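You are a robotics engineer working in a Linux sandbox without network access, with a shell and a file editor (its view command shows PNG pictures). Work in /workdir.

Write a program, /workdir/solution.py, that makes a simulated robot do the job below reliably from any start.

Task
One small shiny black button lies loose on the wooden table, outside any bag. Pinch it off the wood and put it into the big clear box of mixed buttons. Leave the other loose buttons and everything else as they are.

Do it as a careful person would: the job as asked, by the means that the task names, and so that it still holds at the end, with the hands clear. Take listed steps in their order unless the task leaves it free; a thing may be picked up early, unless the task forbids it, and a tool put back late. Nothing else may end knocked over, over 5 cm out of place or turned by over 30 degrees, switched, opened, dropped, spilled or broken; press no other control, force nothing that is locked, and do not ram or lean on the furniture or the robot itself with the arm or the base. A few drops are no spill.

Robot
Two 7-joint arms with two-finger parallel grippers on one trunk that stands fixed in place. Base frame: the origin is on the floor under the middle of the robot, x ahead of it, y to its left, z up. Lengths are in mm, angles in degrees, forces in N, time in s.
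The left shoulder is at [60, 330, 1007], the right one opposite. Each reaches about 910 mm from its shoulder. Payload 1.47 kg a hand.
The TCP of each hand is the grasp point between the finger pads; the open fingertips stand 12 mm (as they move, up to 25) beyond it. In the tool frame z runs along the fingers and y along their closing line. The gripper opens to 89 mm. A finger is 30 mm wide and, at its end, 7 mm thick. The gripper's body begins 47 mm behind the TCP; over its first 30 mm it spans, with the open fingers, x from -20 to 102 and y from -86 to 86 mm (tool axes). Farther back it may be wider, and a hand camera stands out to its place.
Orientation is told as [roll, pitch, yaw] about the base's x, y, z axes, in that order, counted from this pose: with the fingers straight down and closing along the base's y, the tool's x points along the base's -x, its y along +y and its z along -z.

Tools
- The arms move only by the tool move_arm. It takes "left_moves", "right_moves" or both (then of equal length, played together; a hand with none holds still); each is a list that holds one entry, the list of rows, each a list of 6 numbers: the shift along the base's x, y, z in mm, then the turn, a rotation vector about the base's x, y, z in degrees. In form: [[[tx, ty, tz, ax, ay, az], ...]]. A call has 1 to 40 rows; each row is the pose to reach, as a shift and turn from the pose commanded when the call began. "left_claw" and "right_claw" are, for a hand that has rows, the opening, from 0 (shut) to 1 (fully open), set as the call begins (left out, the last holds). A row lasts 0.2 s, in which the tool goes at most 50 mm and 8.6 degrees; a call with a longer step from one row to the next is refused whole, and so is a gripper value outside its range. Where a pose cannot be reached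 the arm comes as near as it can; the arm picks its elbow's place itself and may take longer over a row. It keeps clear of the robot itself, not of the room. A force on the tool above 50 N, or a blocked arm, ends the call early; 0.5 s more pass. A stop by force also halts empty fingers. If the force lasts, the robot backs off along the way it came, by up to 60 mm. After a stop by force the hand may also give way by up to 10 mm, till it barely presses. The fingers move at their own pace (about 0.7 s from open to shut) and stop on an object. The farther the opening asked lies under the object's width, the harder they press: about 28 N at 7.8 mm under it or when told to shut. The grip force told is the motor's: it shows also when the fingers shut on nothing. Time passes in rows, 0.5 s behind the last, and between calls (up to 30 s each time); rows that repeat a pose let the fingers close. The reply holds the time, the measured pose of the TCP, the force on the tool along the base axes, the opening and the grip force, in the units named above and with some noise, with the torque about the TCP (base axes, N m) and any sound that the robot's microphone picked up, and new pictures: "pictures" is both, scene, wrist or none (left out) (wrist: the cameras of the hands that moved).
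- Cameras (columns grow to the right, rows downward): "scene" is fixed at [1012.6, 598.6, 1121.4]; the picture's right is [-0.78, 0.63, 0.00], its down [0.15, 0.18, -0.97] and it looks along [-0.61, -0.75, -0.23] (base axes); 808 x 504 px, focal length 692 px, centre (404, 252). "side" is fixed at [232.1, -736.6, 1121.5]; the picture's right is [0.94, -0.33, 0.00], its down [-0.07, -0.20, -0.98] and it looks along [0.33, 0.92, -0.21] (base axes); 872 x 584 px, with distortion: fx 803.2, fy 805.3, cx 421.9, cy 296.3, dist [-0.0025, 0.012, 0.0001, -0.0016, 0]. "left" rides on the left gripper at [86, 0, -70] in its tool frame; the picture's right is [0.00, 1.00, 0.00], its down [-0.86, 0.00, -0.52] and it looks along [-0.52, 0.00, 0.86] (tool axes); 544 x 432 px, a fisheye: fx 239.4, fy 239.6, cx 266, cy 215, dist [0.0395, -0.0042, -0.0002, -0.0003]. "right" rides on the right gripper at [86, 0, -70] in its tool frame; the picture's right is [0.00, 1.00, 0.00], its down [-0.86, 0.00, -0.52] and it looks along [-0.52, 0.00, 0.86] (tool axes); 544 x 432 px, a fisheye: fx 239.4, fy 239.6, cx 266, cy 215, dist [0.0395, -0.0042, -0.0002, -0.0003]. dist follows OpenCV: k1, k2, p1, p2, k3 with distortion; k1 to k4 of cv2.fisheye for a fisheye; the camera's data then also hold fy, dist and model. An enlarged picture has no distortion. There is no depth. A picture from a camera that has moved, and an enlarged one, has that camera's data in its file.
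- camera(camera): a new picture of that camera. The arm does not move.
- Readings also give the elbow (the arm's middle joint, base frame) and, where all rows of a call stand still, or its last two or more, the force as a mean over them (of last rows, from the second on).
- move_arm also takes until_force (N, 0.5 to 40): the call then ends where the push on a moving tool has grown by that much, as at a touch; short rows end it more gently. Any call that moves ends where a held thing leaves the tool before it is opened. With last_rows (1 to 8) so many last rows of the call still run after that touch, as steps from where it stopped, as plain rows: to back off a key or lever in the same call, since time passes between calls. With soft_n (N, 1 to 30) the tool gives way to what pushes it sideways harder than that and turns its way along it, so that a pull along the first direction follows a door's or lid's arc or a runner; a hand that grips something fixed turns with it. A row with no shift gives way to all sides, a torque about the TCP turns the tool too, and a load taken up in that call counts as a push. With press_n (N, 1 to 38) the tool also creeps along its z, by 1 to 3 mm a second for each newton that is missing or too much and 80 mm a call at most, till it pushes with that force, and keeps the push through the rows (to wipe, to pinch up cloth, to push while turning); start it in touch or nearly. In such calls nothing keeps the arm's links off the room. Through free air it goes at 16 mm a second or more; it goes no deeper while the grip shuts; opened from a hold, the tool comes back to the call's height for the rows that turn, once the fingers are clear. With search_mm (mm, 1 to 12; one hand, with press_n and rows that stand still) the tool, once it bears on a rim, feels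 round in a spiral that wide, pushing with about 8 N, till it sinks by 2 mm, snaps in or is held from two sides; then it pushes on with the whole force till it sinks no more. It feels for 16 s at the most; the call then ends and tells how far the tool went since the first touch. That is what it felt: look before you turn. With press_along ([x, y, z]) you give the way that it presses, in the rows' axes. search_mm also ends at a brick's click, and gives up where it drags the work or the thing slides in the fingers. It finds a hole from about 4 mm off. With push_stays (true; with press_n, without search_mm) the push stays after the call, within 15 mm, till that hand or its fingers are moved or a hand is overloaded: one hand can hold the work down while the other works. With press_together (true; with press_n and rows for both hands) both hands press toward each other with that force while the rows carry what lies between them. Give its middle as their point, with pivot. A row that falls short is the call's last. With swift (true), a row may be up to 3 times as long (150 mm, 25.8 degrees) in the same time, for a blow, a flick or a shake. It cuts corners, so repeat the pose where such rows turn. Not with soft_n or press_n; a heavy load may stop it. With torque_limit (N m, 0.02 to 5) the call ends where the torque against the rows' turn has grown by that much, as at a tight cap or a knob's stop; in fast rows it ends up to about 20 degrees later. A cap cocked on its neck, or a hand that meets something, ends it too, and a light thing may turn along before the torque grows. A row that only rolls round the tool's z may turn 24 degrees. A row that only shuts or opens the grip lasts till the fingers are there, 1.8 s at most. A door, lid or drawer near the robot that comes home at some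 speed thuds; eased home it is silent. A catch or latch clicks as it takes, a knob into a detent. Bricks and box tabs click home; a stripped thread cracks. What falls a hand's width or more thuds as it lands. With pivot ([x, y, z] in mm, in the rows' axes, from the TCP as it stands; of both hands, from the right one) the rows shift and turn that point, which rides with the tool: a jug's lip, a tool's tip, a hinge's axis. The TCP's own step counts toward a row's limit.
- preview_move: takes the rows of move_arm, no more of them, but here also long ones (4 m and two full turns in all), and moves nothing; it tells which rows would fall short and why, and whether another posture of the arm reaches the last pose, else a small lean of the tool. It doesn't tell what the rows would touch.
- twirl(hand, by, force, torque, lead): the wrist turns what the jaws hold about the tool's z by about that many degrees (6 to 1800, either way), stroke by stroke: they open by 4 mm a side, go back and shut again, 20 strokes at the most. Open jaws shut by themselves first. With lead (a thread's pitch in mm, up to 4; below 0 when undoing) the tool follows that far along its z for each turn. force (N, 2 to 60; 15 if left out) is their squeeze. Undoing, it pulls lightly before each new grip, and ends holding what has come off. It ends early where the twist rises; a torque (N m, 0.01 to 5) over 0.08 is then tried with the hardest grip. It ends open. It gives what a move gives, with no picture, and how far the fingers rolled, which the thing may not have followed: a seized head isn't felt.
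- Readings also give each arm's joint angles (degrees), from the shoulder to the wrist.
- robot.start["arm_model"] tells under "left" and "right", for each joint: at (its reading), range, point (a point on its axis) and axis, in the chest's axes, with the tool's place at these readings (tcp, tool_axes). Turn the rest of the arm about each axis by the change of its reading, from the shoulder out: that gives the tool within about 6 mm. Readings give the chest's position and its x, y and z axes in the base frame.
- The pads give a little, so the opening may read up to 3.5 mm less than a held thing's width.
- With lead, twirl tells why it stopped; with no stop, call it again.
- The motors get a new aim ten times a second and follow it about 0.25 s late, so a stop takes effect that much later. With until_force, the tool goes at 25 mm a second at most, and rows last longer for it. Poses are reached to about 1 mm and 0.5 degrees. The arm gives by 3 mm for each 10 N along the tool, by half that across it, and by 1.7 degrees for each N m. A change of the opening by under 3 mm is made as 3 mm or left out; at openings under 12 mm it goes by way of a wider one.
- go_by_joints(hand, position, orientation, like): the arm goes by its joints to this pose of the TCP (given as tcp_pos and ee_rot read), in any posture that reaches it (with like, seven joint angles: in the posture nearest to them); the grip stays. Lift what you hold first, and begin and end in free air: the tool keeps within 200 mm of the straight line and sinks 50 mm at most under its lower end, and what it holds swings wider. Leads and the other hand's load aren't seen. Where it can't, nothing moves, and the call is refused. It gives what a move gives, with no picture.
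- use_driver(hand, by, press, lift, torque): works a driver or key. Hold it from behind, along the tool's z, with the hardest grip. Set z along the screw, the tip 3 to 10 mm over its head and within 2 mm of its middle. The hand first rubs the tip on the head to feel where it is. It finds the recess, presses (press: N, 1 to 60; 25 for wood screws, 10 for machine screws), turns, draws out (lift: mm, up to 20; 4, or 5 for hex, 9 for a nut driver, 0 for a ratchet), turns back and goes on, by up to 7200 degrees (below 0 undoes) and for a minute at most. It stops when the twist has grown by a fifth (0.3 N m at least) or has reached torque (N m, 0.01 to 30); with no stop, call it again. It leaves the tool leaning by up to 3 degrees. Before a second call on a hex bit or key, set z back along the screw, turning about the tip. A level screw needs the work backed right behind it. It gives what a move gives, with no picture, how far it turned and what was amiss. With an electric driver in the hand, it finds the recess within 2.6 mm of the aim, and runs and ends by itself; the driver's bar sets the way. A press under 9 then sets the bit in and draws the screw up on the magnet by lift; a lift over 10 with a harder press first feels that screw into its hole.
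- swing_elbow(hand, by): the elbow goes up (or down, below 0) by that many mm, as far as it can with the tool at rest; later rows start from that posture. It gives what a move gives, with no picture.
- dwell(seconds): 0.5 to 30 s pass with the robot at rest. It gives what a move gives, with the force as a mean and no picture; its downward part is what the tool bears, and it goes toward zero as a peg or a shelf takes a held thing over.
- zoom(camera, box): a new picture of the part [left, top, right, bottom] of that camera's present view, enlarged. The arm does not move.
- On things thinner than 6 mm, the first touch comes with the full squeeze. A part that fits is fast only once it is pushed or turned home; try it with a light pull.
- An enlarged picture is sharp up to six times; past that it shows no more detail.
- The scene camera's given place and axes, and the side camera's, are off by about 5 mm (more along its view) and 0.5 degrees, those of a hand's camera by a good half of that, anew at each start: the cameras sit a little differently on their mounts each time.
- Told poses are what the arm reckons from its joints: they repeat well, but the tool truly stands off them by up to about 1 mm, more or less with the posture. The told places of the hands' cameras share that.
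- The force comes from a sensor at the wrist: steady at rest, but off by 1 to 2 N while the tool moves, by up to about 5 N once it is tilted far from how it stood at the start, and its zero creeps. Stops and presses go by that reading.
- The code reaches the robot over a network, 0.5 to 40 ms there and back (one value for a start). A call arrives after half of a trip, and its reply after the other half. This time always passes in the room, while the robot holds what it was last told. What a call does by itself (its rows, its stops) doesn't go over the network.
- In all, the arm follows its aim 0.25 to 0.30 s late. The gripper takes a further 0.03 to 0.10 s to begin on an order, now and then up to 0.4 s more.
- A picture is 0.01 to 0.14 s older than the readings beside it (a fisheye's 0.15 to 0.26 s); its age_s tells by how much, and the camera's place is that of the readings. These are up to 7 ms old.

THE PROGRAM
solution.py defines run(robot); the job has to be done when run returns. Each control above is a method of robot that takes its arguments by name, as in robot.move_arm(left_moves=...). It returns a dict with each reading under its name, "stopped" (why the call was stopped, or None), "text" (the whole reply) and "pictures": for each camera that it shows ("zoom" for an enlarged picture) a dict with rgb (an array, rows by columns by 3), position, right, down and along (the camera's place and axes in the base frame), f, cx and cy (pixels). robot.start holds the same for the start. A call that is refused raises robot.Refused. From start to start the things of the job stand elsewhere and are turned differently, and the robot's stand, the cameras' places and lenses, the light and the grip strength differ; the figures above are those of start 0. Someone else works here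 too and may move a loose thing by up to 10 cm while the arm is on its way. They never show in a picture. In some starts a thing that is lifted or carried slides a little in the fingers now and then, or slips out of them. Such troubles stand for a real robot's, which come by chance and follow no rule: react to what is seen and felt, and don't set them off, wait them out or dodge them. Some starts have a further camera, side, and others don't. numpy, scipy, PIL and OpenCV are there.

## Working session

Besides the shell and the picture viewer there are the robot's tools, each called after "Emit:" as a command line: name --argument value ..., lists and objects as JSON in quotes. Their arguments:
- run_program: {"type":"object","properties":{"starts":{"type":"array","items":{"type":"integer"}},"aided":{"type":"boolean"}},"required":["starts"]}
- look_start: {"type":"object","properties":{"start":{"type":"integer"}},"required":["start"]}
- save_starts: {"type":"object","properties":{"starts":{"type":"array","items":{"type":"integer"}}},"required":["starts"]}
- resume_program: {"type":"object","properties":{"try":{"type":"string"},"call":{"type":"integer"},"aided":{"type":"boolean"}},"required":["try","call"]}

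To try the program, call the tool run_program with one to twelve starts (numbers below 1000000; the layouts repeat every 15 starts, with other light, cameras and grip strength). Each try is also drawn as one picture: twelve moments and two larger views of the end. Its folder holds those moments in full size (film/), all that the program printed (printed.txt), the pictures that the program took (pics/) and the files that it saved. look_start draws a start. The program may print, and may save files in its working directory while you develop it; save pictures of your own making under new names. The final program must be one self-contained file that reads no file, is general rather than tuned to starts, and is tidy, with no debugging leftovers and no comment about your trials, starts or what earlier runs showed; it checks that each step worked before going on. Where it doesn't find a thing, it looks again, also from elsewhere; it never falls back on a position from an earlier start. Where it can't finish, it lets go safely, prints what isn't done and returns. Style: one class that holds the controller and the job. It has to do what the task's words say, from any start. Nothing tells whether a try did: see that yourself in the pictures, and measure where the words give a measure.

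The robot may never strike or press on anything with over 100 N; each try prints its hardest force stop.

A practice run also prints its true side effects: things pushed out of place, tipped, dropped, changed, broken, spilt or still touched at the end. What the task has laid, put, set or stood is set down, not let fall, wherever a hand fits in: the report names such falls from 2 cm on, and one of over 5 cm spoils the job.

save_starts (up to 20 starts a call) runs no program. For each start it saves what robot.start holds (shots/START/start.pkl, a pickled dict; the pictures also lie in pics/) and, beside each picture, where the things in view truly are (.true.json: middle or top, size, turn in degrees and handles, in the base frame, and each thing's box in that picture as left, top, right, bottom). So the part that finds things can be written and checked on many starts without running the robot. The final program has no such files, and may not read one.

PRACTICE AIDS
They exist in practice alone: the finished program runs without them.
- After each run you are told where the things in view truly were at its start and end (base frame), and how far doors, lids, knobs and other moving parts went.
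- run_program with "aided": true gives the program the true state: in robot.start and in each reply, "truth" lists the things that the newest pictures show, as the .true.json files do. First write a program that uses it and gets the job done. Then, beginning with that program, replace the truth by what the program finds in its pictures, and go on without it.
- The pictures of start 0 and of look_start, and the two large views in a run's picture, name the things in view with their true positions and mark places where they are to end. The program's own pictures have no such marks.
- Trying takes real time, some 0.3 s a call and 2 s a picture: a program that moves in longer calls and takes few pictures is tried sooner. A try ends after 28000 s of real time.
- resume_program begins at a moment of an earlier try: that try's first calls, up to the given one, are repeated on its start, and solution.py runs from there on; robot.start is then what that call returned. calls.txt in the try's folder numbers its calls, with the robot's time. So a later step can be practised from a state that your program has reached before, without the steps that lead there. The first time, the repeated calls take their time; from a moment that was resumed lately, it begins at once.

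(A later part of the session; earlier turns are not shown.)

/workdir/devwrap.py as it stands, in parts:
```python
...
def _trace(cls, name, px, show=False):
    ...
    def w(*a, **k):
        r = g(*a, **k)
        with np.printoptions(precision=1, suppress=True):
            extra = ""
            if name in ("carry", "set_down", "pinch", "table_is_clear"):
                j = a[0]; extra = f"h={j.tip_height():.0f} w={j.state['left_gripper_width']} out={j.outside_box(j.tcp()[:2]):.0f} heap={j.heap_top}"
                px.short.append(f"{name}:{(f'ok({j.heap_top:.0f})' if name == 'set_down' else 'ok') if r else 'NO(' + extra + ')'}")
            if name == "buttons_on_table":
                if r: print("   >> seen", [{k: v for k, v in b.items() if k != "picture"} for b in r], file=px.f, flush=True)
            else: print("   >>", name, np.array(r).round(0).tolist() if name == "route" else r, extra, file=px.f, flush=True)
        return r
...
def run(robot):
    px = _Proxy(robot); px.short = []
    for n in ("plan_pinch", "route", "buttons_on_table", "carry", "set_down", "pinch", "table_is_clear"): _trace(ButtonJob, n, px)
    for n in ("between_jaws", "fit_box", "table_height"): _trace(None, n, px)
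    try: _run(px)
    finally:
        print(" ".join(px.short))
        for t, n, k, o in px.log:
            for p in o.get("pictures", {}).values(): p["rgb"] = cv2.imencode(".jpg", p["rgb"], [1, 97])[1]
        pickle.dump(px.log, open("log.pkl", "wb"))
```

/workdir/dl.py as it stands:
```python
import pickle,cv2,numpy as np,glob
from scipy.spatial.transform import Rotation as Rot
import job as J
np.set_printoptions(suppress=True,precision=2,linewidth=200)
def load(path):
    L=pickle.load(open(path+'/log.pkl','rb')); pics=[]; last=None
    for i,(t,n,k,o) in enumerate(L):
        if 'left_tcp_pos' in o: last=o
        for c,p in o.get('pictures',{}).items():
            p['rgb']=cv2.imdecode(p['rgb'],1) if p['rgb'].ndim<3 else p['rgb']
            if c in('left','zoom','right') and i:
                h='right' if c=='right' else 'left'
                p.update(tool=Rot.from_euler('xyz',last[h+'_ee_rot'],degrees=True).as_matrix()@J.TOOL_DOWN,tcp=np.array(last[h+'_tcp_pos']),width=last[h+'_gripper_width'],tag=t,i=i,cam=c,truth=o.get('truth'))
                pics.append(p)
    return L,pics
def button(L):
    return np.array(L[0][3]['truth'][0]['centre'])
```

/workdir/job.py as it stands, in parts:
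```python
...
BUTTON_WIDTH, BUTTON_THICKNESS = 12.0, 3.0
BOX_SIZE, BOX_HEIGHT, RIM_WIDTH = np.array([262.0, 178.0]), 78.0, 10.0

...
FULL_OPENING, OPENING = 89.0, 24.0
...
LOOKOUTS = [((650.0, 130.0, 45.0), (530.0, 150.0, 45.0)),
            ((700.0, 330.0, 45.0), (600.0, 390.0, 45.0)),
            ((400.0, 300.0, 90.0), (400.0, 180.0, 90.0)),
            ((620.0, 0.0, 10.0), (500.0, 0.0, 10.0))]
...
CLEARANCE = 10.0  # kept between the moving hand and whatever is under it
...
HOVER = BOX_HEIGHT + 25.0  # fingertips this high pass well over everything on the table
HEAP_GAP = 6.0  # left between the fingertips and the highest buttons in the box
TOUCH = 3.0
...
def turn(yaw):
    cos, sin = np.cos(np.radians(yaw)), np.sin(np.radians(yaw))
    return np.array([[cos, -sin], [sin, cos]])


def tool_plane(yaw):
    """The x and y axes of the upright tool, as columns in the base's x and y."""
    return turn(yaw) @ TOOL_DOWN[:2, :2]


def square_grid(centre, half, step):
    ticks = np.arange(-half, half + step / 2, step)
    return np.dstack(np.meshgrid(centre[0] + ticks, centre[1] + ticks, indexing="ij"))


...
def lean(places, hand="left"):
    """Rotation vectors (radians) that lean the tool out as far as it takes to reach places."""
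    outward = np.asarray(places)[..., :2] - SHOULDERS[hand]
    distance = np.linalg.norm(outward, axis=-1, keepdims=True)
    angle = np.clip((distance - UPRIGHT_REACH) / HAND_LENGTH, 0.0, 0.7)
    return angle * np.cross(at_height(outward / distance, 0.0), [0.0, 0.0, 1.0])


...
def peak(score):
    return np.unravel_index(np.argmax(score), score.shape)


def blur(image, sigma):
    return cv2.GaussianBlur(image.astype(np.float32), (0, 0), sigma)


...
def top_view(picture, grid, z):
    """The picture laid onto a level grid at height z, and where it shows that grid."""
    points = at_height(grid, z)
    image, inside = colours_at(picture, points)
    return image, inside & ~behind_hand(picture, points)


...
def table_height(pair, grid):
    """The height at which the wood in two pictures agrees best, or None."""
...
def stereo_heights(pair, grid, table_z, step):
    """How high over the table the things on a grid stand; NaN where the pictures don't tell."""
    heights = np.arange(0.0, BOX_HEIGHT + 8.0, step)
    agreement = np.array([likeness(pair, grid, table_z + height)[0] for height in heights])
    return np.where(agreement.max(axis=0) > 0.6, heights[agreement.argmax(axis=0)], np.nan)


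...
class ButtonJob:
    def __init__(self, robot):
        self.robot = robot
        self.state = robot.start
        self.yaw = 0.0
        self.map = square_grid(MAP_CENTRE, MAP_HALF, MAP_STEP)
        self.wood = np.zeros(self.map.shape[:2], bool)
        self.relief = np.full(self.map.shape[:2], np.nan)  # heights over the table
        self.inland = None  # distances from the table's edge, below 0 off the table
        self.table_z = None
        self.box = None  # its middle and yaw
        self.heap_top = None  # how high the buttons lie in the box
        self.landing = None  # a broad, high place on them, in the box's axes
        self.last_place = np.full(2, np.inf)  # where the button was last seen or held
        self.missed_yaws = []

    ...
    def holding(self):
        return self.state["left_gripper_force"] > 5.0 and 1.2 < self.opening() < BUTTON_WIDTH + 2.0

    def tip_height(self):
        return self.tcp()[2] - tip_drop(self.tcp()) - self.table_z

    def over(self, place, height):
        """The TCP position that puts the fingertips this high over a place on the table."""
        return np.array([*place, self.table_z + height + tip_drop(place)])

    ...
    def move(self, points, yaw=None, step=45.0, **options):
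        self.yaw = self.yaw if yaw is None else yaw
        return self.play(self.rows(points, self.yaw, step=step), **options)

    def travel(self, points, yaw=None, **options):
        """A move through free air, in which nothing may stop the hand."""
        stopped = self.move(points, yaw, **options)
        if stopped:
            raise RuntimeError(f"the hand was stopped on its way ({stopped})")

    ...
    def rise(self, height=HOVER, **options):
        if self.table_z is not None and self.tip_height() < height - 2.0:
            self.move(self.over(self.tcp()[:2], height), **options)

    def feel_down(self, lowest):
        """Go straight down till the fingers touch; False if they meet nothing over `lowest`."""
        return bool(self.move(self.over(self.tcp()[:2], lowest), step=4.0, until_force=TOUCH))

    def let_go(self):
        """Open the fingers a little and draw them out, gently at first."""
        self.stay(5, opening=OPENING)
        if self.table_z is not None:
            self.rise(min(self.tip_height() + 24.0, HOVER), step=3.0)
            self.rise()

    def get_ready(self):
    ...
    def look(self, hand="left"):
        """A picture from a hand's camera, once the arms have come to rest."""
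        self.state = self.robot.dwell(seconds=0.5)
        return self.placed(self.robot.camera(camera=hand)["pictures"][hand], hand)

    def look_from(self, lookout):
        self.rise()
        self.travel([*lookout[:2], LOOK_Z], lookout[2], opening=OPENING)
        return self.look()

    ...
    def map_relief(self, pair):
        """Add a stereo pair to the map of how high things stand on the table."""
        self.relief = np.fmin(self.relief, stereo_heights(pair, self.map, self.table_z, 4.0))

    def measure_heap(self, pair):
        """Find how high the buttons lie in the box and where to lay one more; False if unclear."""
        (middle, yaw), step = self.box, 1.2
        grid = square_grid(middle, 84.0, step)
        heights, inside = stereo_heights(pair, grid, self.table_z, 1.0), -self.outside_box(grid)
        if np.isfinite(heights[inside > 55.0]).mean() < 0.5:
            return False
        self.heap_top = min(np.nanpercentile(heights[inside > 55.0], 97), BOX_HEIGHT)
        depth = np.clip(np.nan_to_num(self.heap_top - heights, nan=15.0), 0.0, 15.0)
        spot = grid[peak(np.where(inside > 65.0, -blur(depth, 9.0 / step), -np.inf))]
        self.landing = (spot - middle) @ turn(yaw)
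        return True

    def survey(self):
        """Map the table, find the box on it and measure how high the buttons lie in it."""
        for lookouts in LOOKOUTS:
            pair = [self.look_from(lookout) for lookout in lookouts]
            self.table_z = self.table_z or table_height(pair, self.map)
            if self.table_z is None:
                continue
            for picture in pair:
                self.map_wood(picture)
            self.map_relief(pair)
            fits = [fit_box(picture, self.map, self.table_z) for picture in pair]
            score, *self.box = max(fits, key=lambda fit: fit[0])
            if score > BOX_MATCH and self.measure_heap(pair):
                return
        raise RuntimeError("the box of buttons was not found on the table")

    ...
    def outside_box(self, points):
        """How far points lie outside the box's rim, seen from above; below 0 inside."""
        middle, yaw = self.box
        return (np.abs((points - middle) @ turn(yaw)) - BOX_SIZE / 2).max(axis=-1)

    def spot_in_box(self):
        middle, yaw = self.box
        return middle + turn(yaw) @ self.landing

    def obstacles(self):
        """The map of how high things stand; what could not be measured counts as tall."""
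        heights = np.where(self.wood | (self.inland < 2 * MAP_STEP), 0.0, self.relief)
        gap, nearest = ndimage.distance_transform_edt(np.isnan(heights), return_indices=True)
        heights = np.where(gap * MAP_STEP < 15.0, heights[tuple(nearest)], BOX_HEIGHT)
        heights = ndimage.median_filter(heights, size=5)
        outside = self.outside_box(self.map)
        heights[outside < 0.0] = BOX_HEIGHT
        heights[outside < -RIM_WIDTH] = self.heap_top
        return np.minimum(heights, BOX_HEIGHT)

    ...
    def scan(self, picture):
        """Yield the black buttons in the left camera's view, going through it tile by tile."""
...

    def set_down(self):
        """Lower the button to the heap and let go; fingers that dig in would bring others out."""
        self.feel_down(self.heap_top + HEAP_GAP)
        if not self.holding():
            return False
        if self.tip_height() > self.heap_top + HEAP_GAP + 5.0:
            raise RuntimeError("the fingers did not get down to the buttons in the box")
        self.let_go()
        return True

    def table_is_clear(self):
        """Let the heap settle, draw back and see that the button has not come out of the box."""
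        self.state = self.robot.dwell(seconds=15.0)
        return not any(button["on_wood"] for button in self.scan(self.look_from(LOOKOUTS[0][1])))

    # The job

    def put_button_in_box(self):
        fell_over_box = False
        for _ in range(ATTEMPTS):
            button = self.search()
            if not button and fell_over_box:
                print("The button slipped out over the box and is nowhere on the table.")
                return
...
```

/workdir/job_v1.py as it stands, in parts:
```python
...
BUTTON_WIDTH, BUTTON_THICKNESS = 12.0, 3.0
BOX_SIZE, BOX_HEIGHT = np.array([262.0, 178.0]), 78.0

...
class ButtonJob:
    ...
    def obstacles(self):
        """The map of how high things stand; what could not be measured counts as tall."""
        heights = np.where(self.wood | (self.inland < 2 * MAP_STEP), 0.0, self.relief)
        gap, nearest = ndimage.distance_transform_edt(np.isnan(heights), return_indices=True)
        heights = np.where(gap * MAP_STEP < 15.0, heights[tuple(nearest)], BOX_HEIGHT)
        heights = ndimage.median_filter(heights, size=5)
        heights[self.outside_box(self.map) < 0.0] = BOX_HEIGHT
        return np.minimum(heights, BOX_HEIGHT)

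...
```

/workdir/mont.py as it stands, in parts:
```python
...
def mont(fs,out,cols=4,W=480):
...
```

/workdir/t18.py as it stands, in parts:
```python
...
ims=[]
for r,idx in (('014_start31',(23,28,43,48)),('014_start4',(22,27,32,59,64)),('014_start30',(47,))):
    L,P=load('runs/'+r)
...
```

View /workdir/v/m.png

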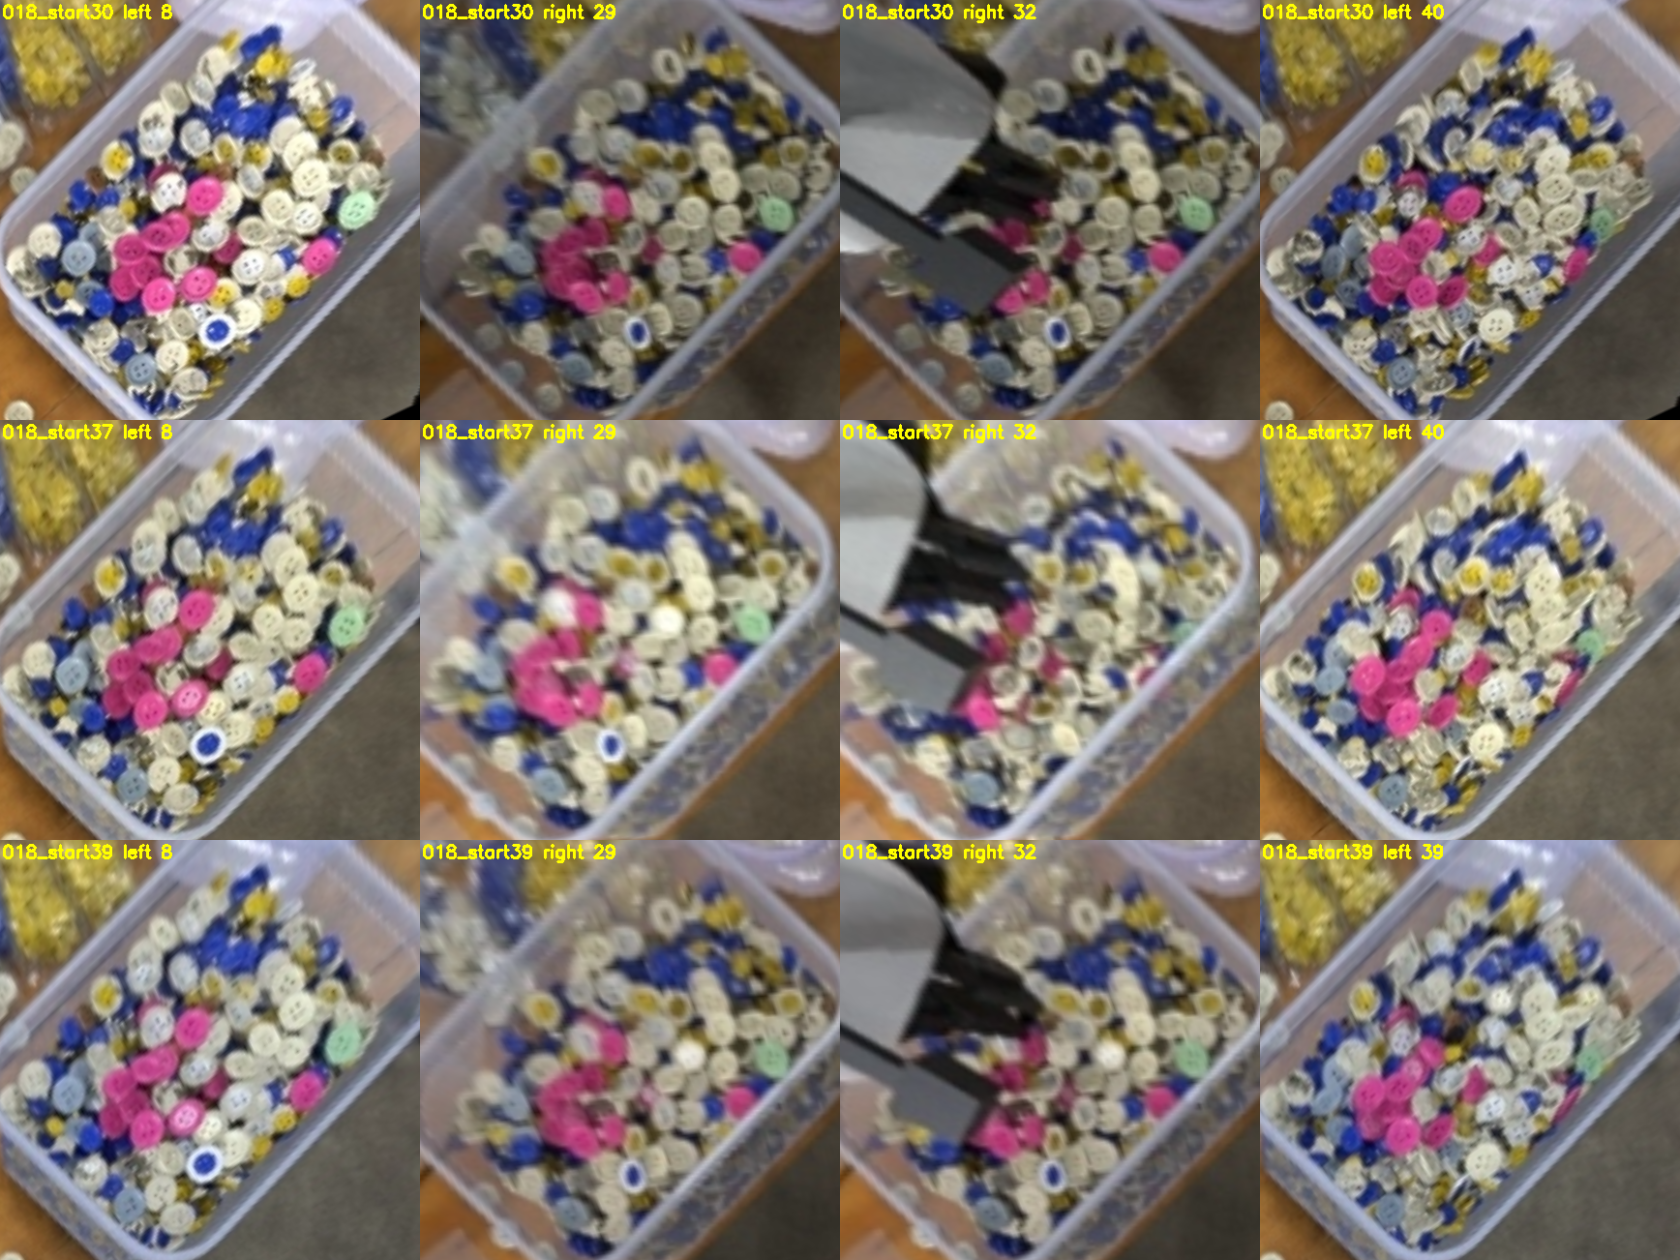

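```bash
cd /workdir; for r in 014_start31 011_start22; do grep -E "set_down|table_is_clear" runs/$r/log.txt | grep -v zoom | cut -c1-200; done; python - <<'EOF'
from dl import *; from mont import mont
ims=[]
for r in ('014_start31','011_start22'):
    L,P=load('runs/'+r)
    for p in [p for p in P if p['cam']=='left'][-2:]:
        im=cv2.resize(p['rgb'][190:432,146:388,::-1],None,fx=3,fy=3,interpolation=cv2.INTER_CUBIC); cv2.putText(im,f"{r} {p['i']}",(2,18),0,.7,(0,255,255),2); ims.append(im)
mont(ims,'v/m.png',4,440)
EOF
```

```text
56 w/set_down/feel_down move_arm 4 67.8 stopped in row 4 (left hand): the force on the tool changed by as much as w [608.0, -11.2, 819.2] 30.2 [0.1, -0.1, 1.0] 11.5 20.7 
57 w/set_down/let_go/stay move_arm 5 69.6  [607.9, -11.3, 818.6] 30.2 [-0.1, 0.3, 1.4] 23.5 0.0 
58 w/set_down/let_go/rise move_arm 9 71.9  [607.4, -11.9, 842.0] 29.7 [0.1, 0.0, 0.0] 24.0 0.0 
59 w/set_down/let_go/rise move_arm 1 72.8  [608.2, -12.4, 869.0] 30.2 [0.1, 0.0, 0.1] 24.0 0.0 
   >> set_down True h=104 w=24.0 out=-60 heap=56.0
60 w/table_is_clear dwell  88.3  [608.1, -12.0, 868.5] 30.2 [0.0, -0.1, 0.1] 24.0 0.0 
61 w/table_is_clear/look_from/travel move_arm 6 90.1  [559.2, 180.5, 1039.9] 45.0 [0.0, 0.2, -0.2] 24.0 0.0 
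62 w/table_is_clear/look_from/look dwell  91.1  [559.9, 180.4, 1039.9] 45.0 [0.1, 0.2, 0.3] 24.0 0.1 
63 w/table_is_clear/look_from/look camera  None       [([609.0, -16.0, 783.0], 34)]
   >> table_is_clear True h=275 w=24.0 out=109 heap=56.0
31 w/set_down/feel_down move_arm 19 45.0 stopped in row 15 (left hand): the force on the tool changed by as much as  [666.3, -24.2, 805.1] 45.0 [-0.1, 0.5, 1.5] 11.9 27.6 
32 w/set_down/stay move_arm 5 46.7  [666.3, -24.0, 805.8] 45.0 [0.2, 0.4, 1.9] 20.0 0.1 
33 w/set_down/rise move_arm 13 49.9  [665.7, -23.8, 841.7] 45.0 [0.0, 0.2, 0.0] 20.0 0.1 
   >> set_down True h=77 w=20.0 out=-60
```

View /workdir/v/m.png

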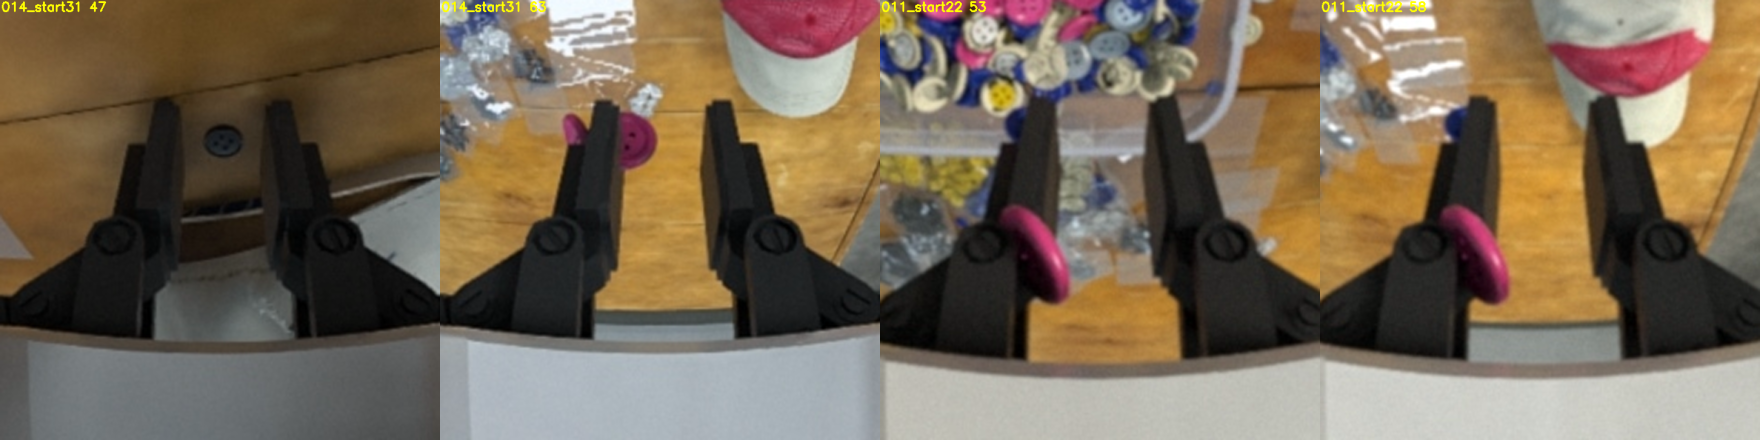

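```bash
cd /workdir; cat > exp4.py <<'EOF'

import pickle
def run(robot):
    j = ButtonJob(robot); j.get_ready(); j.survey()
    mid = j.box[0]; ax = turn(j.box[1])[:, 0]; tx = tool_plane(45)[:, 0]
    P1, P2 = mid - 35 * tx + 18 * ax, mid - 35 * tx - 18 * ax
    j.travel(j.over(P1, 110))
    pair = []
    for P in (P1, P2):
        j.move(j.over(P, 86 + 740 - j.table_z)); pair.append(j.look())
    top = j.heap_top; j.measure_heap(pair)
    print("z0", j.table_z, "far", top, "close rel", j.heap_top, "close abs", j.heap_top + j.table_z - 740, j.landing)
EOF
sed 's/min(np.nanpercentile(heights\[inside > 55.0\], 97), BOX_HEIGHT)/np.nanpercentile(heights[inside > 55.0], 97)/' job.py | cat - exp4.py > solution.py
```

```text
(no output)
```

Emit:
run_program --starts '[29,4,32,23,13,27]' --aided true

```text
start 29: the program ran to its end; ended at 25 s after 15 calls; force stops 0; side effects: none; picture: runs/022_start29/film.png
truly, at the start (base frame, mm): small button middle [421.0, 186.0, 741.0], turned -65.0 degrees; button box middle [722.0, -71.0, 779.0], turned -44.0 degrees; baseball cap middle [578.0, 316.0, 768.0]; large button middle [608.0, 43.0, 742.0], turned 52.0 degrees; large button middle [625.0, 71.0, 742.0], turned 12.0 degrees; zip bag middle [581.0, 124.0, 740.0]; large button middle [652.0, 87.0, 742.0], turned -28.0 degrees; small button middle [692.0, 108.0, 741.0], turned 79.0 degrees
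truly, at the end (base frame, mm): small button middle [421.0, 186.0, 741.0], turned -65.0 degrees; button box middle [722.0, -71.0, 779.0], turned -44.0 degrees; large button middle [778.0, 39.0, 742.0], turned 110.0 degrees; bag of large cream buttons middle [822.0, 83.0, 753.0], turned -45.0 degrees; large button middle [652.0, 87.0, 742.0], turned -28.0 degrees; large button middle [608.0, 43.0, 742.0], turned 52.0 degrees; small button middle [692.0, 108.0, 741.0], turned 79.0 degrees; large button middle [625.0, 71.0, 742.0], turned 12.0 degrees; bag of small yellow buttons middle [878.0, 38.0, 752.0], turned -45.0 degrees; bag of small yellow buttons middle [892.0, -21.0, 749.0], turned -45.0 degrees; zip bag middle [776.0, 124.0, 743.0]; zip bag middle [720.0, 133.0, 741.0]; bag of blue buttons middle [877.0, 68.0, 748.0], turned -45.0 degrees; bag of blue buttons middle [839.0, 117.0, 746.0], turned -45.0 degrees; new zip bag middle [923.0, -123.0, 747.0]; new zip bag middle [921.0, -125.0, 745.0]
z0 747.0 far 72.0 close rel 73.0 close abs 80.0 [10.32887541  8.30628273]

start 4: the program ran to its end; ended at 23 s after 15 calls; force stops 0; side effects: none; picture: runs/022_start4/film.png
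truly, at the start (base frame, mm): small button middle [474.0, 209.0, 741.0], turned -42.0 degrees; button box middle [722.0, -71.0, 779.0], turned -44.0 degrees; large button middle [608.0, 43.0, 742.0], turned 52.0 degrees; large button middle [625.0, 71.0, 742.0], turned 12.0 degrees; baseball cap middle [578.0, 316.0, 768.0]; zip bag middle [581.0, 124.0, 740.0]; large button middle [652.0, 87.0, 742.0], turned -28.0 degrees; small button middle [692.0, 108.0, 741.0], turned 79.0 degrees
truly, at the end (base frame, mm): small button middle [474.0, 209.0, 741.0], turned -42.0 degrees; button box middle [722.0, -71.0, 779.0], turned -44.0 degrees; large button middle [778.0, 39.0, 742.0], turned 110.0 degrees; bag of large cream buttons middle [822.0, 83.0, 753.0], turned -45.0 degrees; large button middle [652.0, 87.0, 742.0], turned -28.0 degrees; bag of small yellow buttons middle [878.0, 38.0, 752.0], turned -45.0 degrees; small button middle [692.0, 108.0, 741.0], turned 79.0 degrees; large button middle [608.0, 43.0, 742.0], turned 52.0 degrees; large button middle [625.0, 71.0, 742.0], turned 12.0 degrees; bag of small yellow buttons middle [892.0, -21.0, 749.0], turned -45.0 degrees; zip bag middle [776.0, 124.0, 743.0]; zip bag middle [720.0, 133.0, 741.0]; bag of blue buttons middle [877.0, 68.0, 748.0], turned -45.0 degrees; bag of blue buttons middle [839.0, 117.0, 746.0], turned -45.0 degrees; new zip bag middle [923.0, -123.0, 747.0]; new zip bag middle [921.0, -125.0, 745.0]
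z0 738.0 far 68.0 close rel 67.0 close abs 65.0 [18.753629    4.76459854]

start 32: the program ran to its end; ended at 24 s after 15 calls; force stops 0; side effects: none; picture: runs/022_start32/film.png
truly, at the start (base frame, mm): small button middle [536.0, 95.0, 741.0], turned 137.0 degrees; button box middle [722.0, -71.0, 779.0], turned -44.0 degrees; baseball cap middle [578.0, 316.0, 768.0]; zip bag middle [581.0, 124.0, 740.0]; large button middle [625.0, 71.0, 742.0], turned 12.0 degrees; large button middle [608.0, 43.0, 742.0], turned 52.0 degrees; large button middle [652.0, 87.0, 742.0], turned -28.0 degrees; small button middle [692.0, 108.0, 741.0], turned 79.0 degrees; zip bag middle [720.0, 133.0, 741.0]
truly, at the end (base frame, mm): small button middle [536.0, 95.0, 741.0], turned 137.0 degrees; button box middle [722.0, -71.0, 779.0], turned -44.0 degrees; large button middle [778.0, 39.0, 742.0], turned 110.0 degrees; bag of large cream buttons middle [822.0, 83.0, 753.0], turned -45.0 degrees; large button middle [652.0, 87.0, 742.0], turned -28.0 degrees; large button middle [608.0, 43.0, 742.0], turned 52.0 degrees; small button middle [692.0, 108.0, 741.0], turned 79.0 degrees; bag of small yellow buttons middle [878.0, 38.0, 752.0], turned -45.0 degrees; large button middle [625.0, 71.0, 742.0], turned 12.0 degrees; bag of small yellow buttons middle [892.0, -21.0, 749.0], turned -45.0 degrees; zip bag middle [776.0, 124.0, 743.0]; zip bag middle [720.0, 133.0, 741.0]; bag of blue buttons middle [877.0, 68.0, 748.0], turned -45.0 degrees; bag of blue buttons middle [839.0, 117.0, 746.0], turned -45.0 degrees; new zip bag middle [923.0, -123.0, 747.0]; new zip bag middle [921.0, -125.0, 745.0]
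z0 744.0 far 70.0 close rel 71.0 close abs 75.0 [16.28247658  9.05101963]

start 23: the program ran to its end; ended at 23 s after 15 calls; force stops 0; side effects: none; picture: runs/022_start23/film.png
truly, at the start (base frame, mm): small button middle [450.0, 275.0, 741.0], turned -94.0 degrees; button box middle [722.0, 0.0, 779.0], turned -44.0 degrees; baseball cap middle [577.0, 387.0, 768.0]; zip bag middle [581.0, 195.0, 740.0]; large button middle [608.0, 114.0, 742.0], turned 52.0 degrees; large button middle [625.0, 142.0, 742.0], turned 12.0 degrees
truly, at the end (base frame, mm): small button middle [450.0, 275.0, 741.0], turned -94.0 degrees; button box middle [722.0, 0.0, 779.0], turned -44.0 degrees; large button middle [778.0, 110.0, 742.0], turned 110.0 degrees; bag of large cream buttons middle [822.0, 154.0, 753.0], turned -45.0 degrees; large button middle [652.0, 158.0, 742.0], turned -28.0 degrees; bag of small yellow buttons middle [878.0, 109.0, 752.0], turned -45.0 degrees; large button middle [608.0, 114.0, 742.0], turned 52.0 degrees; small button middle [692.0, 179.0, 741.0], turned 79.0 degrees; large button middle [625.0, 142.0, 742.0], turned 12.0 degrees; bag of small yellow buttons middle [892.0, 51.0, 749.0], turned -45.0 degrees; zip bag middle [776.0, 195.0, 743.0]; zip bag middle [720.0, 204.0, 741.0]; bag of blue buttons middle [877.0, 139.0, 748.0], turned -45.0 degrees; bag of blue buttons middle [839.0, 188.0, 746.0], turned -45.0 degrees; new zip bag middle [923.0, -51.0, 747.0]; new zip bag middle [921.0, -54.0, 745.0]
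z0 741.0 far 73.0 close rel 74.0 close abs 75.0 [12.02567321  8.27666501]

start 13: the program ran to its end; ended at 23 s after 15 calls; force stops 0; side effects: none; picture: runs/022_start13/film.png
truly, at the start (base frame, mm): small button middle [401.0, 169.0, 741.0], turned -130.0 degrees; button box middle [687.0, -106.0, 779.0], turned -44.0 degrees; baseball cap middle [542.0, 281.0, 768.0]; zip bag middle [546.0, 89.0, 740.0]; large button middle [590.0, 36.0, 742.0], turned 12.0 degrees; large button middle [573.0, 8.0, 742.0], turned 52.0 degrees; large button middle [616.0, 52.0, 742.0], turned -28.0 degrees; small button middle [656.0, 73.0, 741.0], turned 79.0 degrees; zip bag middle [685.0, 98.0, 741.0]; zip bag middle [716.0, 174.0, 741.0]; zip bag middle [716.0, 156.0, 740.0]; zip bag middle [748.0, 200.0, 742.0]
truly, at the end (base frame, mm): small button middle [401.0, 169.0, 741.0], turned -130.0 degrees; button box middle [687.0, -106.0, 779.0], turned -44.0 degrees; large button middle [743.0, 4.0, 742.0], turned 110.0 degrees; bag of large cream buttons middle [787.0, 48.0, 753.0], turned -45.0 degrees; large button middle [616.0, 52.0, 742.0], turned -28.0 degrees; large button middle [573.0, 8.0, 742.0], turned 52.0 degrees; small button middle [656.0, 73.0, 741.0], turned 79.0 degrees; large button middle [590.0, 36.0, 742.0], turned 12.0 degrees; bag of small yellow buttons middle [843.0, 3.0, 752.0], turned -45.0 degrees; bag of small yellow buttons middle [857.0, -56.0, 749.0], turned -45.0 degrees; zip bag middle [741.0, 89.0, 743.0]; zip bag middle [685.0, 98.0, 741.0]; bag of blue buttons middle [841.0, 33.0, 748.0], turned -45.0 degrees; bag of blue buttons middle [804.0, 82.0, 746.0], turned -45.0 degrees; zip bag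 middle [546.0, 89.0, 740.0]; new zip bag middle [887.0, -158.0, 747.0]
z0 741.0 far 69.0 close rel 69.0 close abs 70.0 [16.3120943  10.74781743]

start 27: the program ran to its end; ended at 24 s after 15 calls; force stops 0; side effects: none; picture: runs/022_start27/film.png
truly, at the start (base frame, mm): small button middle [538.0, 53.0, 741.0], turned -79.0 degrees; button box middle [722.0, -70.0, 779.0], turned -44.0 degrees; large button middle [608.0, 44.0, 742.0], turned 52.0 degrees; baseball cap middle [577.0, 317.0, 768.0]
truly, at the end (base frame, mm): small button middle [538.0, 53.0, 741.0], turned -79.0 degrees; button box middle [722.0, -70.0, 779.0], turned -44.0 degrees; large button middle [778.0, 40.0, 742.0], turned 110.0 degrees; bag of large cream buttons middle [822.0, 84.0, 753.0], turned -45.0 degrees; large button middle [652.0, 87.0, 742.0], turned -28.0 degrees; large button middle [608.0, 44.0, 742.0], turned 52.0 degrees; small button middle [692.0, 109.0, 741.0], turned 79.0 degrees; large button middle [625.0, 71.0, 742.0], turned 12.0 degrees; bag of small yellow buttons middle [878.0, 39.0, 752.0], turned -45.0 degrees; bag of small yellow buttons middle [892.0, -20.0, 749.0], turned -45.0 degrees; zip bag middle [776.0, 124.0, 743.0]; zip bag middle [720.0, 133.0, 741.0]; bag of blue buttons middle [877.0, 69.0, 748.0], turned -45.0 degrees; bag of blue buttons middle [839.0, 117.0, 746.0], turned -45.0 degrees; bag of small white buttons middle [848.0, 160.0, 753.0], turned -45.0 degrees; new zip bag middle [923.0, -122.0, 747.0]
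z0 744.0 far 68.0 close rel 69.0 close abs 73.0 [13.75208873  9.9438451 ]
```

```bash
cd /workdir; python - <<'EOF'
s=open('job.py').read()
def rep(a,b):
    global s
    assert s.count(a)==1,a
    s=s.replace(a,b)
rep('''BOX_SIZE, BOX_HEIGHT, RIM_WIDTH = np.array([262.0, 178.0]), 78.0, 10.0''','''BOX_SIZE, BOX_HEIGHT = np.array([262.0, 178.0]), 78.0''')
rep('''HEAP_GAP = 6.0''','''HEAP_GAP = 3.0''')
rep('''        outside = self.outside_box(self.map)
        heights[outside < 0.0] = BOX_HEIGHT
        heights[outside < -RIM_WIDTH] = self.heap_top
''','''        heights[self.outside_box(self.map) < 0.0] = BOX_HEIGHT
''')
rep('''        self.table_z = None
''','''        self.seen_z = None  # the table's height as the left camera sees it
        self.table_z = None  # the same, until the fingers have felt it
''')
rep('''            self.table_z = self.table_z or table_height(pair, self.map)
''','''            self.table_z = self.seen_z = self.seen_z or table_height(pair, self.map)
''')
rep('''stereo_heights(pair, self.map, self.table_z, 4.0)''','''stereo_heights(pair, self.map, self.seen_z, 4.0)''')
rep('''stereo_heights(pair, grid, self.table_z, 1.0), -self''','''stereo_heights(pair, grid, self.seen_z, 1.0), -self''')
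rep('''        spot = grid[peak(np.where(inside > 65.0, -blur(depth, 9.0 / step), -np.inf))]
        self.landing = (spot - middle) @ turn(yaw)
''','''        fall = blur(depth, 9.0 / step) + OPENING / 2 * np.linalg.norm(lean(grid), axis=-1)
        self.landing = (grid[peak(np.where(inside > 62.0, -fall, -np.inf))] - middle) @ turn(yaw)
''')
a=s.index('    def set_down(self):'); b=s.index('    # The job')
s=s[:a]+'''    def study_heap(self):
        """Graze the heap, which settles at the first touch, and measure it again from close by."""
        (middle, yaw), height = self.box, self.heap_top + CLEARANCE
        self.feel_down(self.heap_top)
        self.rise(height)
        aside, pair = middle - 35.0 * tool_plane(self.yaw)[:, 0], []
        for shift in (18.0, -18.0):
            self.move(self.over(aside + shift * turn(yaw)[:, 0], height))
            pair.append(self.look())
        self.measure_heap(pair)
        self.move(self.over(self.spot_in_box(), height))

    def set_down(self):
        """Lower the button to the heap and let go; fingers that dig in would bring others out."""
        self.study_heap()
        if self.holding():
            self.feel_down(self.heap_top + HEAP_GAP)
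        if not self.holding():
            return False
        if self.tip_height() > self.heap_top + HEAP_GAP + 5.0:
            raise RuntimeError("the fingers did not get down to the buttons in the box")
        self.let_go()
        return True

    def wait_for_rest(self):
        """Draw back and watch the buttons in the box till they lie still."""
        grid, z = square_grid(self.box[0], 70.0, 1.0), self.seen_z + self.heap_top
        before = blur(top_view(self.look_from(LOOKOUTS[0][1]), grid, z)[0], 1.5)
        for _ in range(8):
            self.state = self.robot.dwell(seconds=15.0)
            after = blur(top_view(self.look(), grid, z)[0], 1.5)
            if (np.abs(after - before).max(axis=-1) > 20.0).mean() < 0.003:
                return
            before = after

    def table_is_clear(self):
        """See that the button has not come out of the box as the heap came to rest."""
        self.wait_for_rest()
        return not any(button["on_wood"] for button in self.scan(self.look()))

'''+s[b:]
open('job.py','w').write(s)
d=open('devwrap.py').read()
d=d.replace('''    for n in ("plan_pinch",''','''    for n in ("measure_heap", "plan_pinch",''')
d=d.replace('''            if name == "buttons_on_table":''','''            if name == "measure_heap":
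                j = a[0]; extra = f"top={j.heap_top:.0f} at {j.landing}"; px.short.append(extra if r else "heap:NO")
            if name == "buttons_on_table":''')
open('devwrap.py','w').write(d)
EOF
cat job.py devwrap.py > solution.py; python -c "import job"
```

```text
(no output)
```

Emit:
run_program --starts '[30,37,35,39,29,4]' --aided true

```text
start 30: the program ran to its end; ended at 78 s after 126 calls; force stops 0; side effects: button black does not stay where it was left; small button was let fall 3 cm into its place; picture: runs/023_start30/film.png
truly, at the start (base frame, mm): small button middle [443.0, 164.0, 741.0], turned 13.0 degrees; button box middle [652.0, -70.0, 779.0], turned -44.0 degrees; large button middle [538.0, 44.0, 742.0], turned 52.0 degrees; baseball cap middle [507.0, 317.0, 768.0]; large button middle [554.0, 71.0, 742.0], turned 12.0 degrees; large button middle [581.0, 87.0, 742.0], turned -28.0 degrees; zip bag middle [511.0, 124.0, 740.0]; small button middle [621.0, 109.0, 741.0], turned 79.0 degrees; large button middle [708.0, 40.0, 742.0], turned 110.0 degrees
truly, at the end (base frame, mm): small button middle [663.0, -80.0, 792.0], turned 89.0 degrees; button box middle [652.0, -70.0, 779.0], turned -44.0 degrees; large button middle [538.0, 44.0, 742.0], turned 52.0 degrees; large button middle [554.0, 71.0, 742.0], turned 12.0 degrees; large button middle [581.0, 87.0, 742.0], turned -28.0 degrees; zip bag middle [511.0, 124.0, 740.0]; small button middle [621.0, 109.0, 741.0], turned 79.0 degrees; zip bag middle [649.0, 133.0, 741.0]; large button middle [708.0, 40.0, 742.0], turned 110.0 degrees; zip bag middle [705.0, 124.0, 743.0]; bag of large cream buttons middle [751.0, 84.0, 753.0], turned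 -45.0 degrees; zip bag middle [681.0, 191.0, 740.0]; zip bag middle [681.0, 209.0, 741.0]; baseball cap middle [507.0, 317.0, 768.0]; bag of blue buttons middle [769.0, 117.0, 746.0], turned -45.0 degrees; bag of small yellow buttons middle [807.0, 39.0, 752.0], turned -45.0 degrees
The button slipped out over the box and is nowhere on the table.
Done: the black button is in the box.
top=69 at [7.8 9.2] pinch:ok carry:NO(h=84 w=0.0 out=-80 heap=69.0)

start 37: the program ran to its end; ended at 115 s after 67 calls; force stops 0; side effects: none; picture: runs/023_start37/film.png
truly, at the start (base frame, mm): small button middle [407.0, 206.0, 741.0], turned -171.0 degrees; button box middle [722.0, -71.0, 779.0], turned -44.0 degrees; baseball cap middle [578.0, 316.0, 768.0]
truly, at the end (base frame, mm): small button middle [741.0, 4.0, 760.0], turned 73.0 degrees; button box middle [722.0, -71.0, 779.0], turned -44.0 degrees; zip bag middle [581.0, 124.0, 740.0]; baseball cap middle [578.0, 316.0, 768.0]; large button middle [625.0, 71.0, 742.0], turned 12.0 degrees; large button middle [608.0, 43.0, 742.0], turned 52.0 degrees; large button middle [652.0, 87.0, 742.0], turned -28.0 degrees; small button middle [692.0, 108.0, 741.0], turned 79.0 degrees; zip bag middle [720.0, 133.0, 741.0]; zip bag middle [752.0, 191.0, 740.0]; zip bag middle [752.0, 209.0, 741.0]; zip bag middle [776.0, 124.0, 743.0]; zip bag middle [784.0, 235.0, 742.0]; large button middle [778.0, 39.0, 742.0], turned 110.0 degrees; bag of large cream buttons middle [822.0, 83.0, 753.0], turned -45.0 degrees; bag of a few white buttons middle [803.0, 285.0, 743.0], turned -45.0 degrees
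Done: the black button is in the box.
top=68 at [1.  9.3] pinch:ok carry:ok top=59 at [-48.2  10.2] set_down:ok(59) table_is_clear:ok

start 35: the program ran to its end; ended at 81 s after 110 calls; force stops 0; side effects: none; picture: runs/023_start35/film.png
truly, at the start (base frame, mm): small button middle [415.0, 275.0, 741.0], turned 134.0 degrees; button box middle [722.0, 0.0, 779.0], turned -44.0 degrees; baseball cap middle [577.0, 387.0, 768.0]; zip bag middle [581.0, 195.0, 740.0]; large button middle [625.0, 142.0, 742.0], turned 12.0 degrees; large button middle [652.0, 158.0, 742.0], turned -28.0 degrees; zip bag middle [752.0, 280.0, 741.0]; small button middle [692.0, 179.0, 741.0], turned 79.0 degrees; large button middle [608.0, 114.0, 742.0], turned 52.0 degrees; zip bag middle [720.0, 204.0, 741.0]; zip bag middle [752.0, 262.0, 740.0]; zip bag middle [783.0, 306.0, 742.0]; bag of a few white buttons middle [802.0, 356.0, 743.0], turned -45.0 degrees; zip bag middle [776.0, 195.0, 743.0]
truly, at the end (base frame, mm): small button middle [688.0, -15.0, 785.0], turned -116.0 degrees; button box middle [722.0, 0.0, 779.0], turned -44.0 degrees; large button middle [608.0, 114.0, 742.0], turned 52.0 degrees; large button middle [625.0, 142.0, 742.0], turned 12.0 degrees; zip bag middle [581.0, 195.0, 740.0]; large button middle [652.0, 158.0, 742.0], turned -28.0 degrees; small button middle [692.0, 179.0, 741.0], turned 79.0 degrees; large button middle [778.0, 110.0, 742.0], turned 110.0 degrees; zip bag middle [720.0, 204.0, 741.0]
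The button slipped out over the box and is nowhere on the table.
Done: the black button is in the box.
top=72 at [-27.6 -26.7] pinch:ok carry:NO(h=83 w=0.0 out=-62 heap=72.0)

start 39: the program ran to its end; ended at 96 s after 64 calls; force stops 0; side effects: none; picture: runs/023_start39/film.png
truly, at the start (base frame, mm): small button middle [421.0, 159.0, 741.0], turned 60.0 degrees; button box middle [722.0, -71.0, 779.0], turned -44.0 degrees; baseball cap middle [578.0, 316.0, 768.0]; zip bag middle [581.0, 124.0, 740.0]; large button middle [625.0, 71.0, 742.0], turned 12.0 degrees; large button middle [608.0, 43.0, 742.0], turned 52.0 degrees; large button middle [652.0, 87.0, 742.0], turned -28.0 degrees; small button middle [692.0, 108.0, 741.0], turned 79.0 degrees; zip bag middle [720.0, 133.0, 741.0]
truly, at the end (base frame, mm): small button middle [715.0, -78.0, 793.0], turned -6.0 degrees; button box middle [722.0, -71.0, 779.0], turned -44.0 degrees; zip bag middle [581.0, 124.0, 740.0]; baseball cap middle [578.0, 316.0, 768.0]; large button middle [625.0, 71.0, 742.0], turned 12.0 degrees; large button middle [608.0, 43.0, 742.0], turned 52.0 degrees; large button middle [652.0, 87.0, 742.0], turned -28.0 degrees; small button middle [692.0, 108.0, 741.0], turned 79.0 degrees; zip bag middle [720.0, 133.0, 741.0]; zip bag middle [752.0, 191.0, 740.0]; zip bag middle [752.0, 209.0, 741.0]; zip bag middle [776.0, 124.0, 743.0]; zip bag middle [784.0, 235.0, 742.0]; large button middle [778.0, 39.0, 742.0], turned 110.0 degrees; bag of large cream buttons middle [822.0, 83.0, 753.0], turned -45.0 degrees; bag of a few white buttons middle [803.0, 285.0, 743.0], turned -45.0 degrees
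Done: the black button is in the box.
top=71 at [-0.7 11. ] pinch:ok carry:ok top=61 at [-3.5 -3.3] set_down:ok(61) table_is_clear:ok

start 29: the program ran to its end; ended at 81 s after 60 calls; force stops 0; side effects: button black on the floor; picture: runs/023_start29/film.png
truly, at the start (base frame, mm): small button middle [421.0, 186.0, 741.0], turned -65.0 degrees; button box middle [722.0, -71.0, 779.0], turned -44.0 degrees; baseball cap middle [578.0, 316.0, 768.0]; large button middle [608.0, 43.0, 742.0], turned 52.0 degrees; large button middle [625.0, 71.0, 742.0], turned 12.0 degrees; zip bag middle [581.0, 124.0, 740.0]; large button middle [652.0, 87.0, 742.0], turned -28.0 degrees; small button middle [692.0, 108.0, 741.0], turned 79.0 degrees
truly, at the end (base frame, mm): small button middle [32.0, 90.0, 6.0], turned -4.0 degrees; button box middle [722.0, -71.0, 779.0], turned -44.0 degrees; zip bag middle [581.0, 124.0, 740.0]; baseball cap middle [578.0, 316.0, 768.0]; large button middle [625.0, 71.0, 742.0], turned 12.0 degrees; large button middle [608.0, 44.0, 742.0], turned 52.0 degrees; large button middle [652.0, 87.0, 742.0], turned -28.0 degrees; small button middle [692.0, 108.0, 741.0], turned 79.0 degrees; zip bag middle [720.0, 133.0, 741.0]; zip bag middle [752.0, 191.0, 740.0]; zip bag middle [752.0, 209.0, 741.0]; zip bag middle [776.0, 124.0, 743.0]; zip bag middle [784.0, 235.0, 742.0]; large button middle [778.0, 39.0, 742.0], turned 110.0 degrees; bag of large cream buttons middle [822.0, 83.0, 753.0], turned -45.0 degrees; bag of a few white buttons middle [803.0, 285.0, 743.0], turned -45.0 degrees
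Done: the black button is in the box.
top=71 at [-31.  -26.6] pinch:ok carry:ok top=75 at [10.4 10. ] set_down:ok(75) table_is_clear:ok

start 4: the program ran to its end; ended at 77 s after 118 calls; force stops 0; side effects: small button was let fall 3 cm into its place; picture: runs/023_start4/film.png
truly, at the start (base frame, mm): small button middle [474.0, 209.0, 741.0], turned -42.0 degrees; button box middle [722.0, -71.0, 779.0], turned -44.0 degrees; large button middle [608.0, 43.0, 742.0], turned 52.0 degrees; large button middle [625.0, 71.0, 742.0], turned 12.0 degrees; baseball cap middle [578.0, 316.0, 768.0]; zip bag middle [581.0, 124.0, 740.0]; large button middle [652.0, 87.0, 742.0], turned -28.0 degrees; small button middle [692.0, 108.0, 741.0], turned 79.0 degrees
truly, at the end (base frame, mm): small button middle [761.0, -61.0, 796.0], turned 119.0 degrees; button box middle [722.0, -71.0, 779.0], turned -44.0 degrees; large button middle [608.0, 43.0, 742.0], turned 52.0 degrees; large button middle [625.0, 71.0, 742.0], turned 12.0 degrees; zip bag middle [581.0, 124.0, 740.0]; large button middle [652.0, 87.0, 742.0], turned -28.0 degrees; small button middle [692.0, 108.0, 741.0], turned 79.0 degrees; zip bag middle [720.0, 133.0, 741.0]; large button middle [778.0, 39.0, 742.0], turned 110.0 degrees; baseball cap middle [578.0, 316.0, 768.0]; zip bag middle [776.0, 124.0, 743.0]; bag of large cream buttons middle [822.0, 83.0, 753.0], turned -45.0 degrees; zip bag middle [752.0, 191.0, 740.0]; zip bag middle [752.0, 209.0, 741.0]
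The button slipped out over the box and is nowhere on the table.
Done: the black button is in the box.
top=71 at [ 0.2 11.9] pinch:ok carry:NO(h=85 w=0.0 out=-78 heap=71.0)
```

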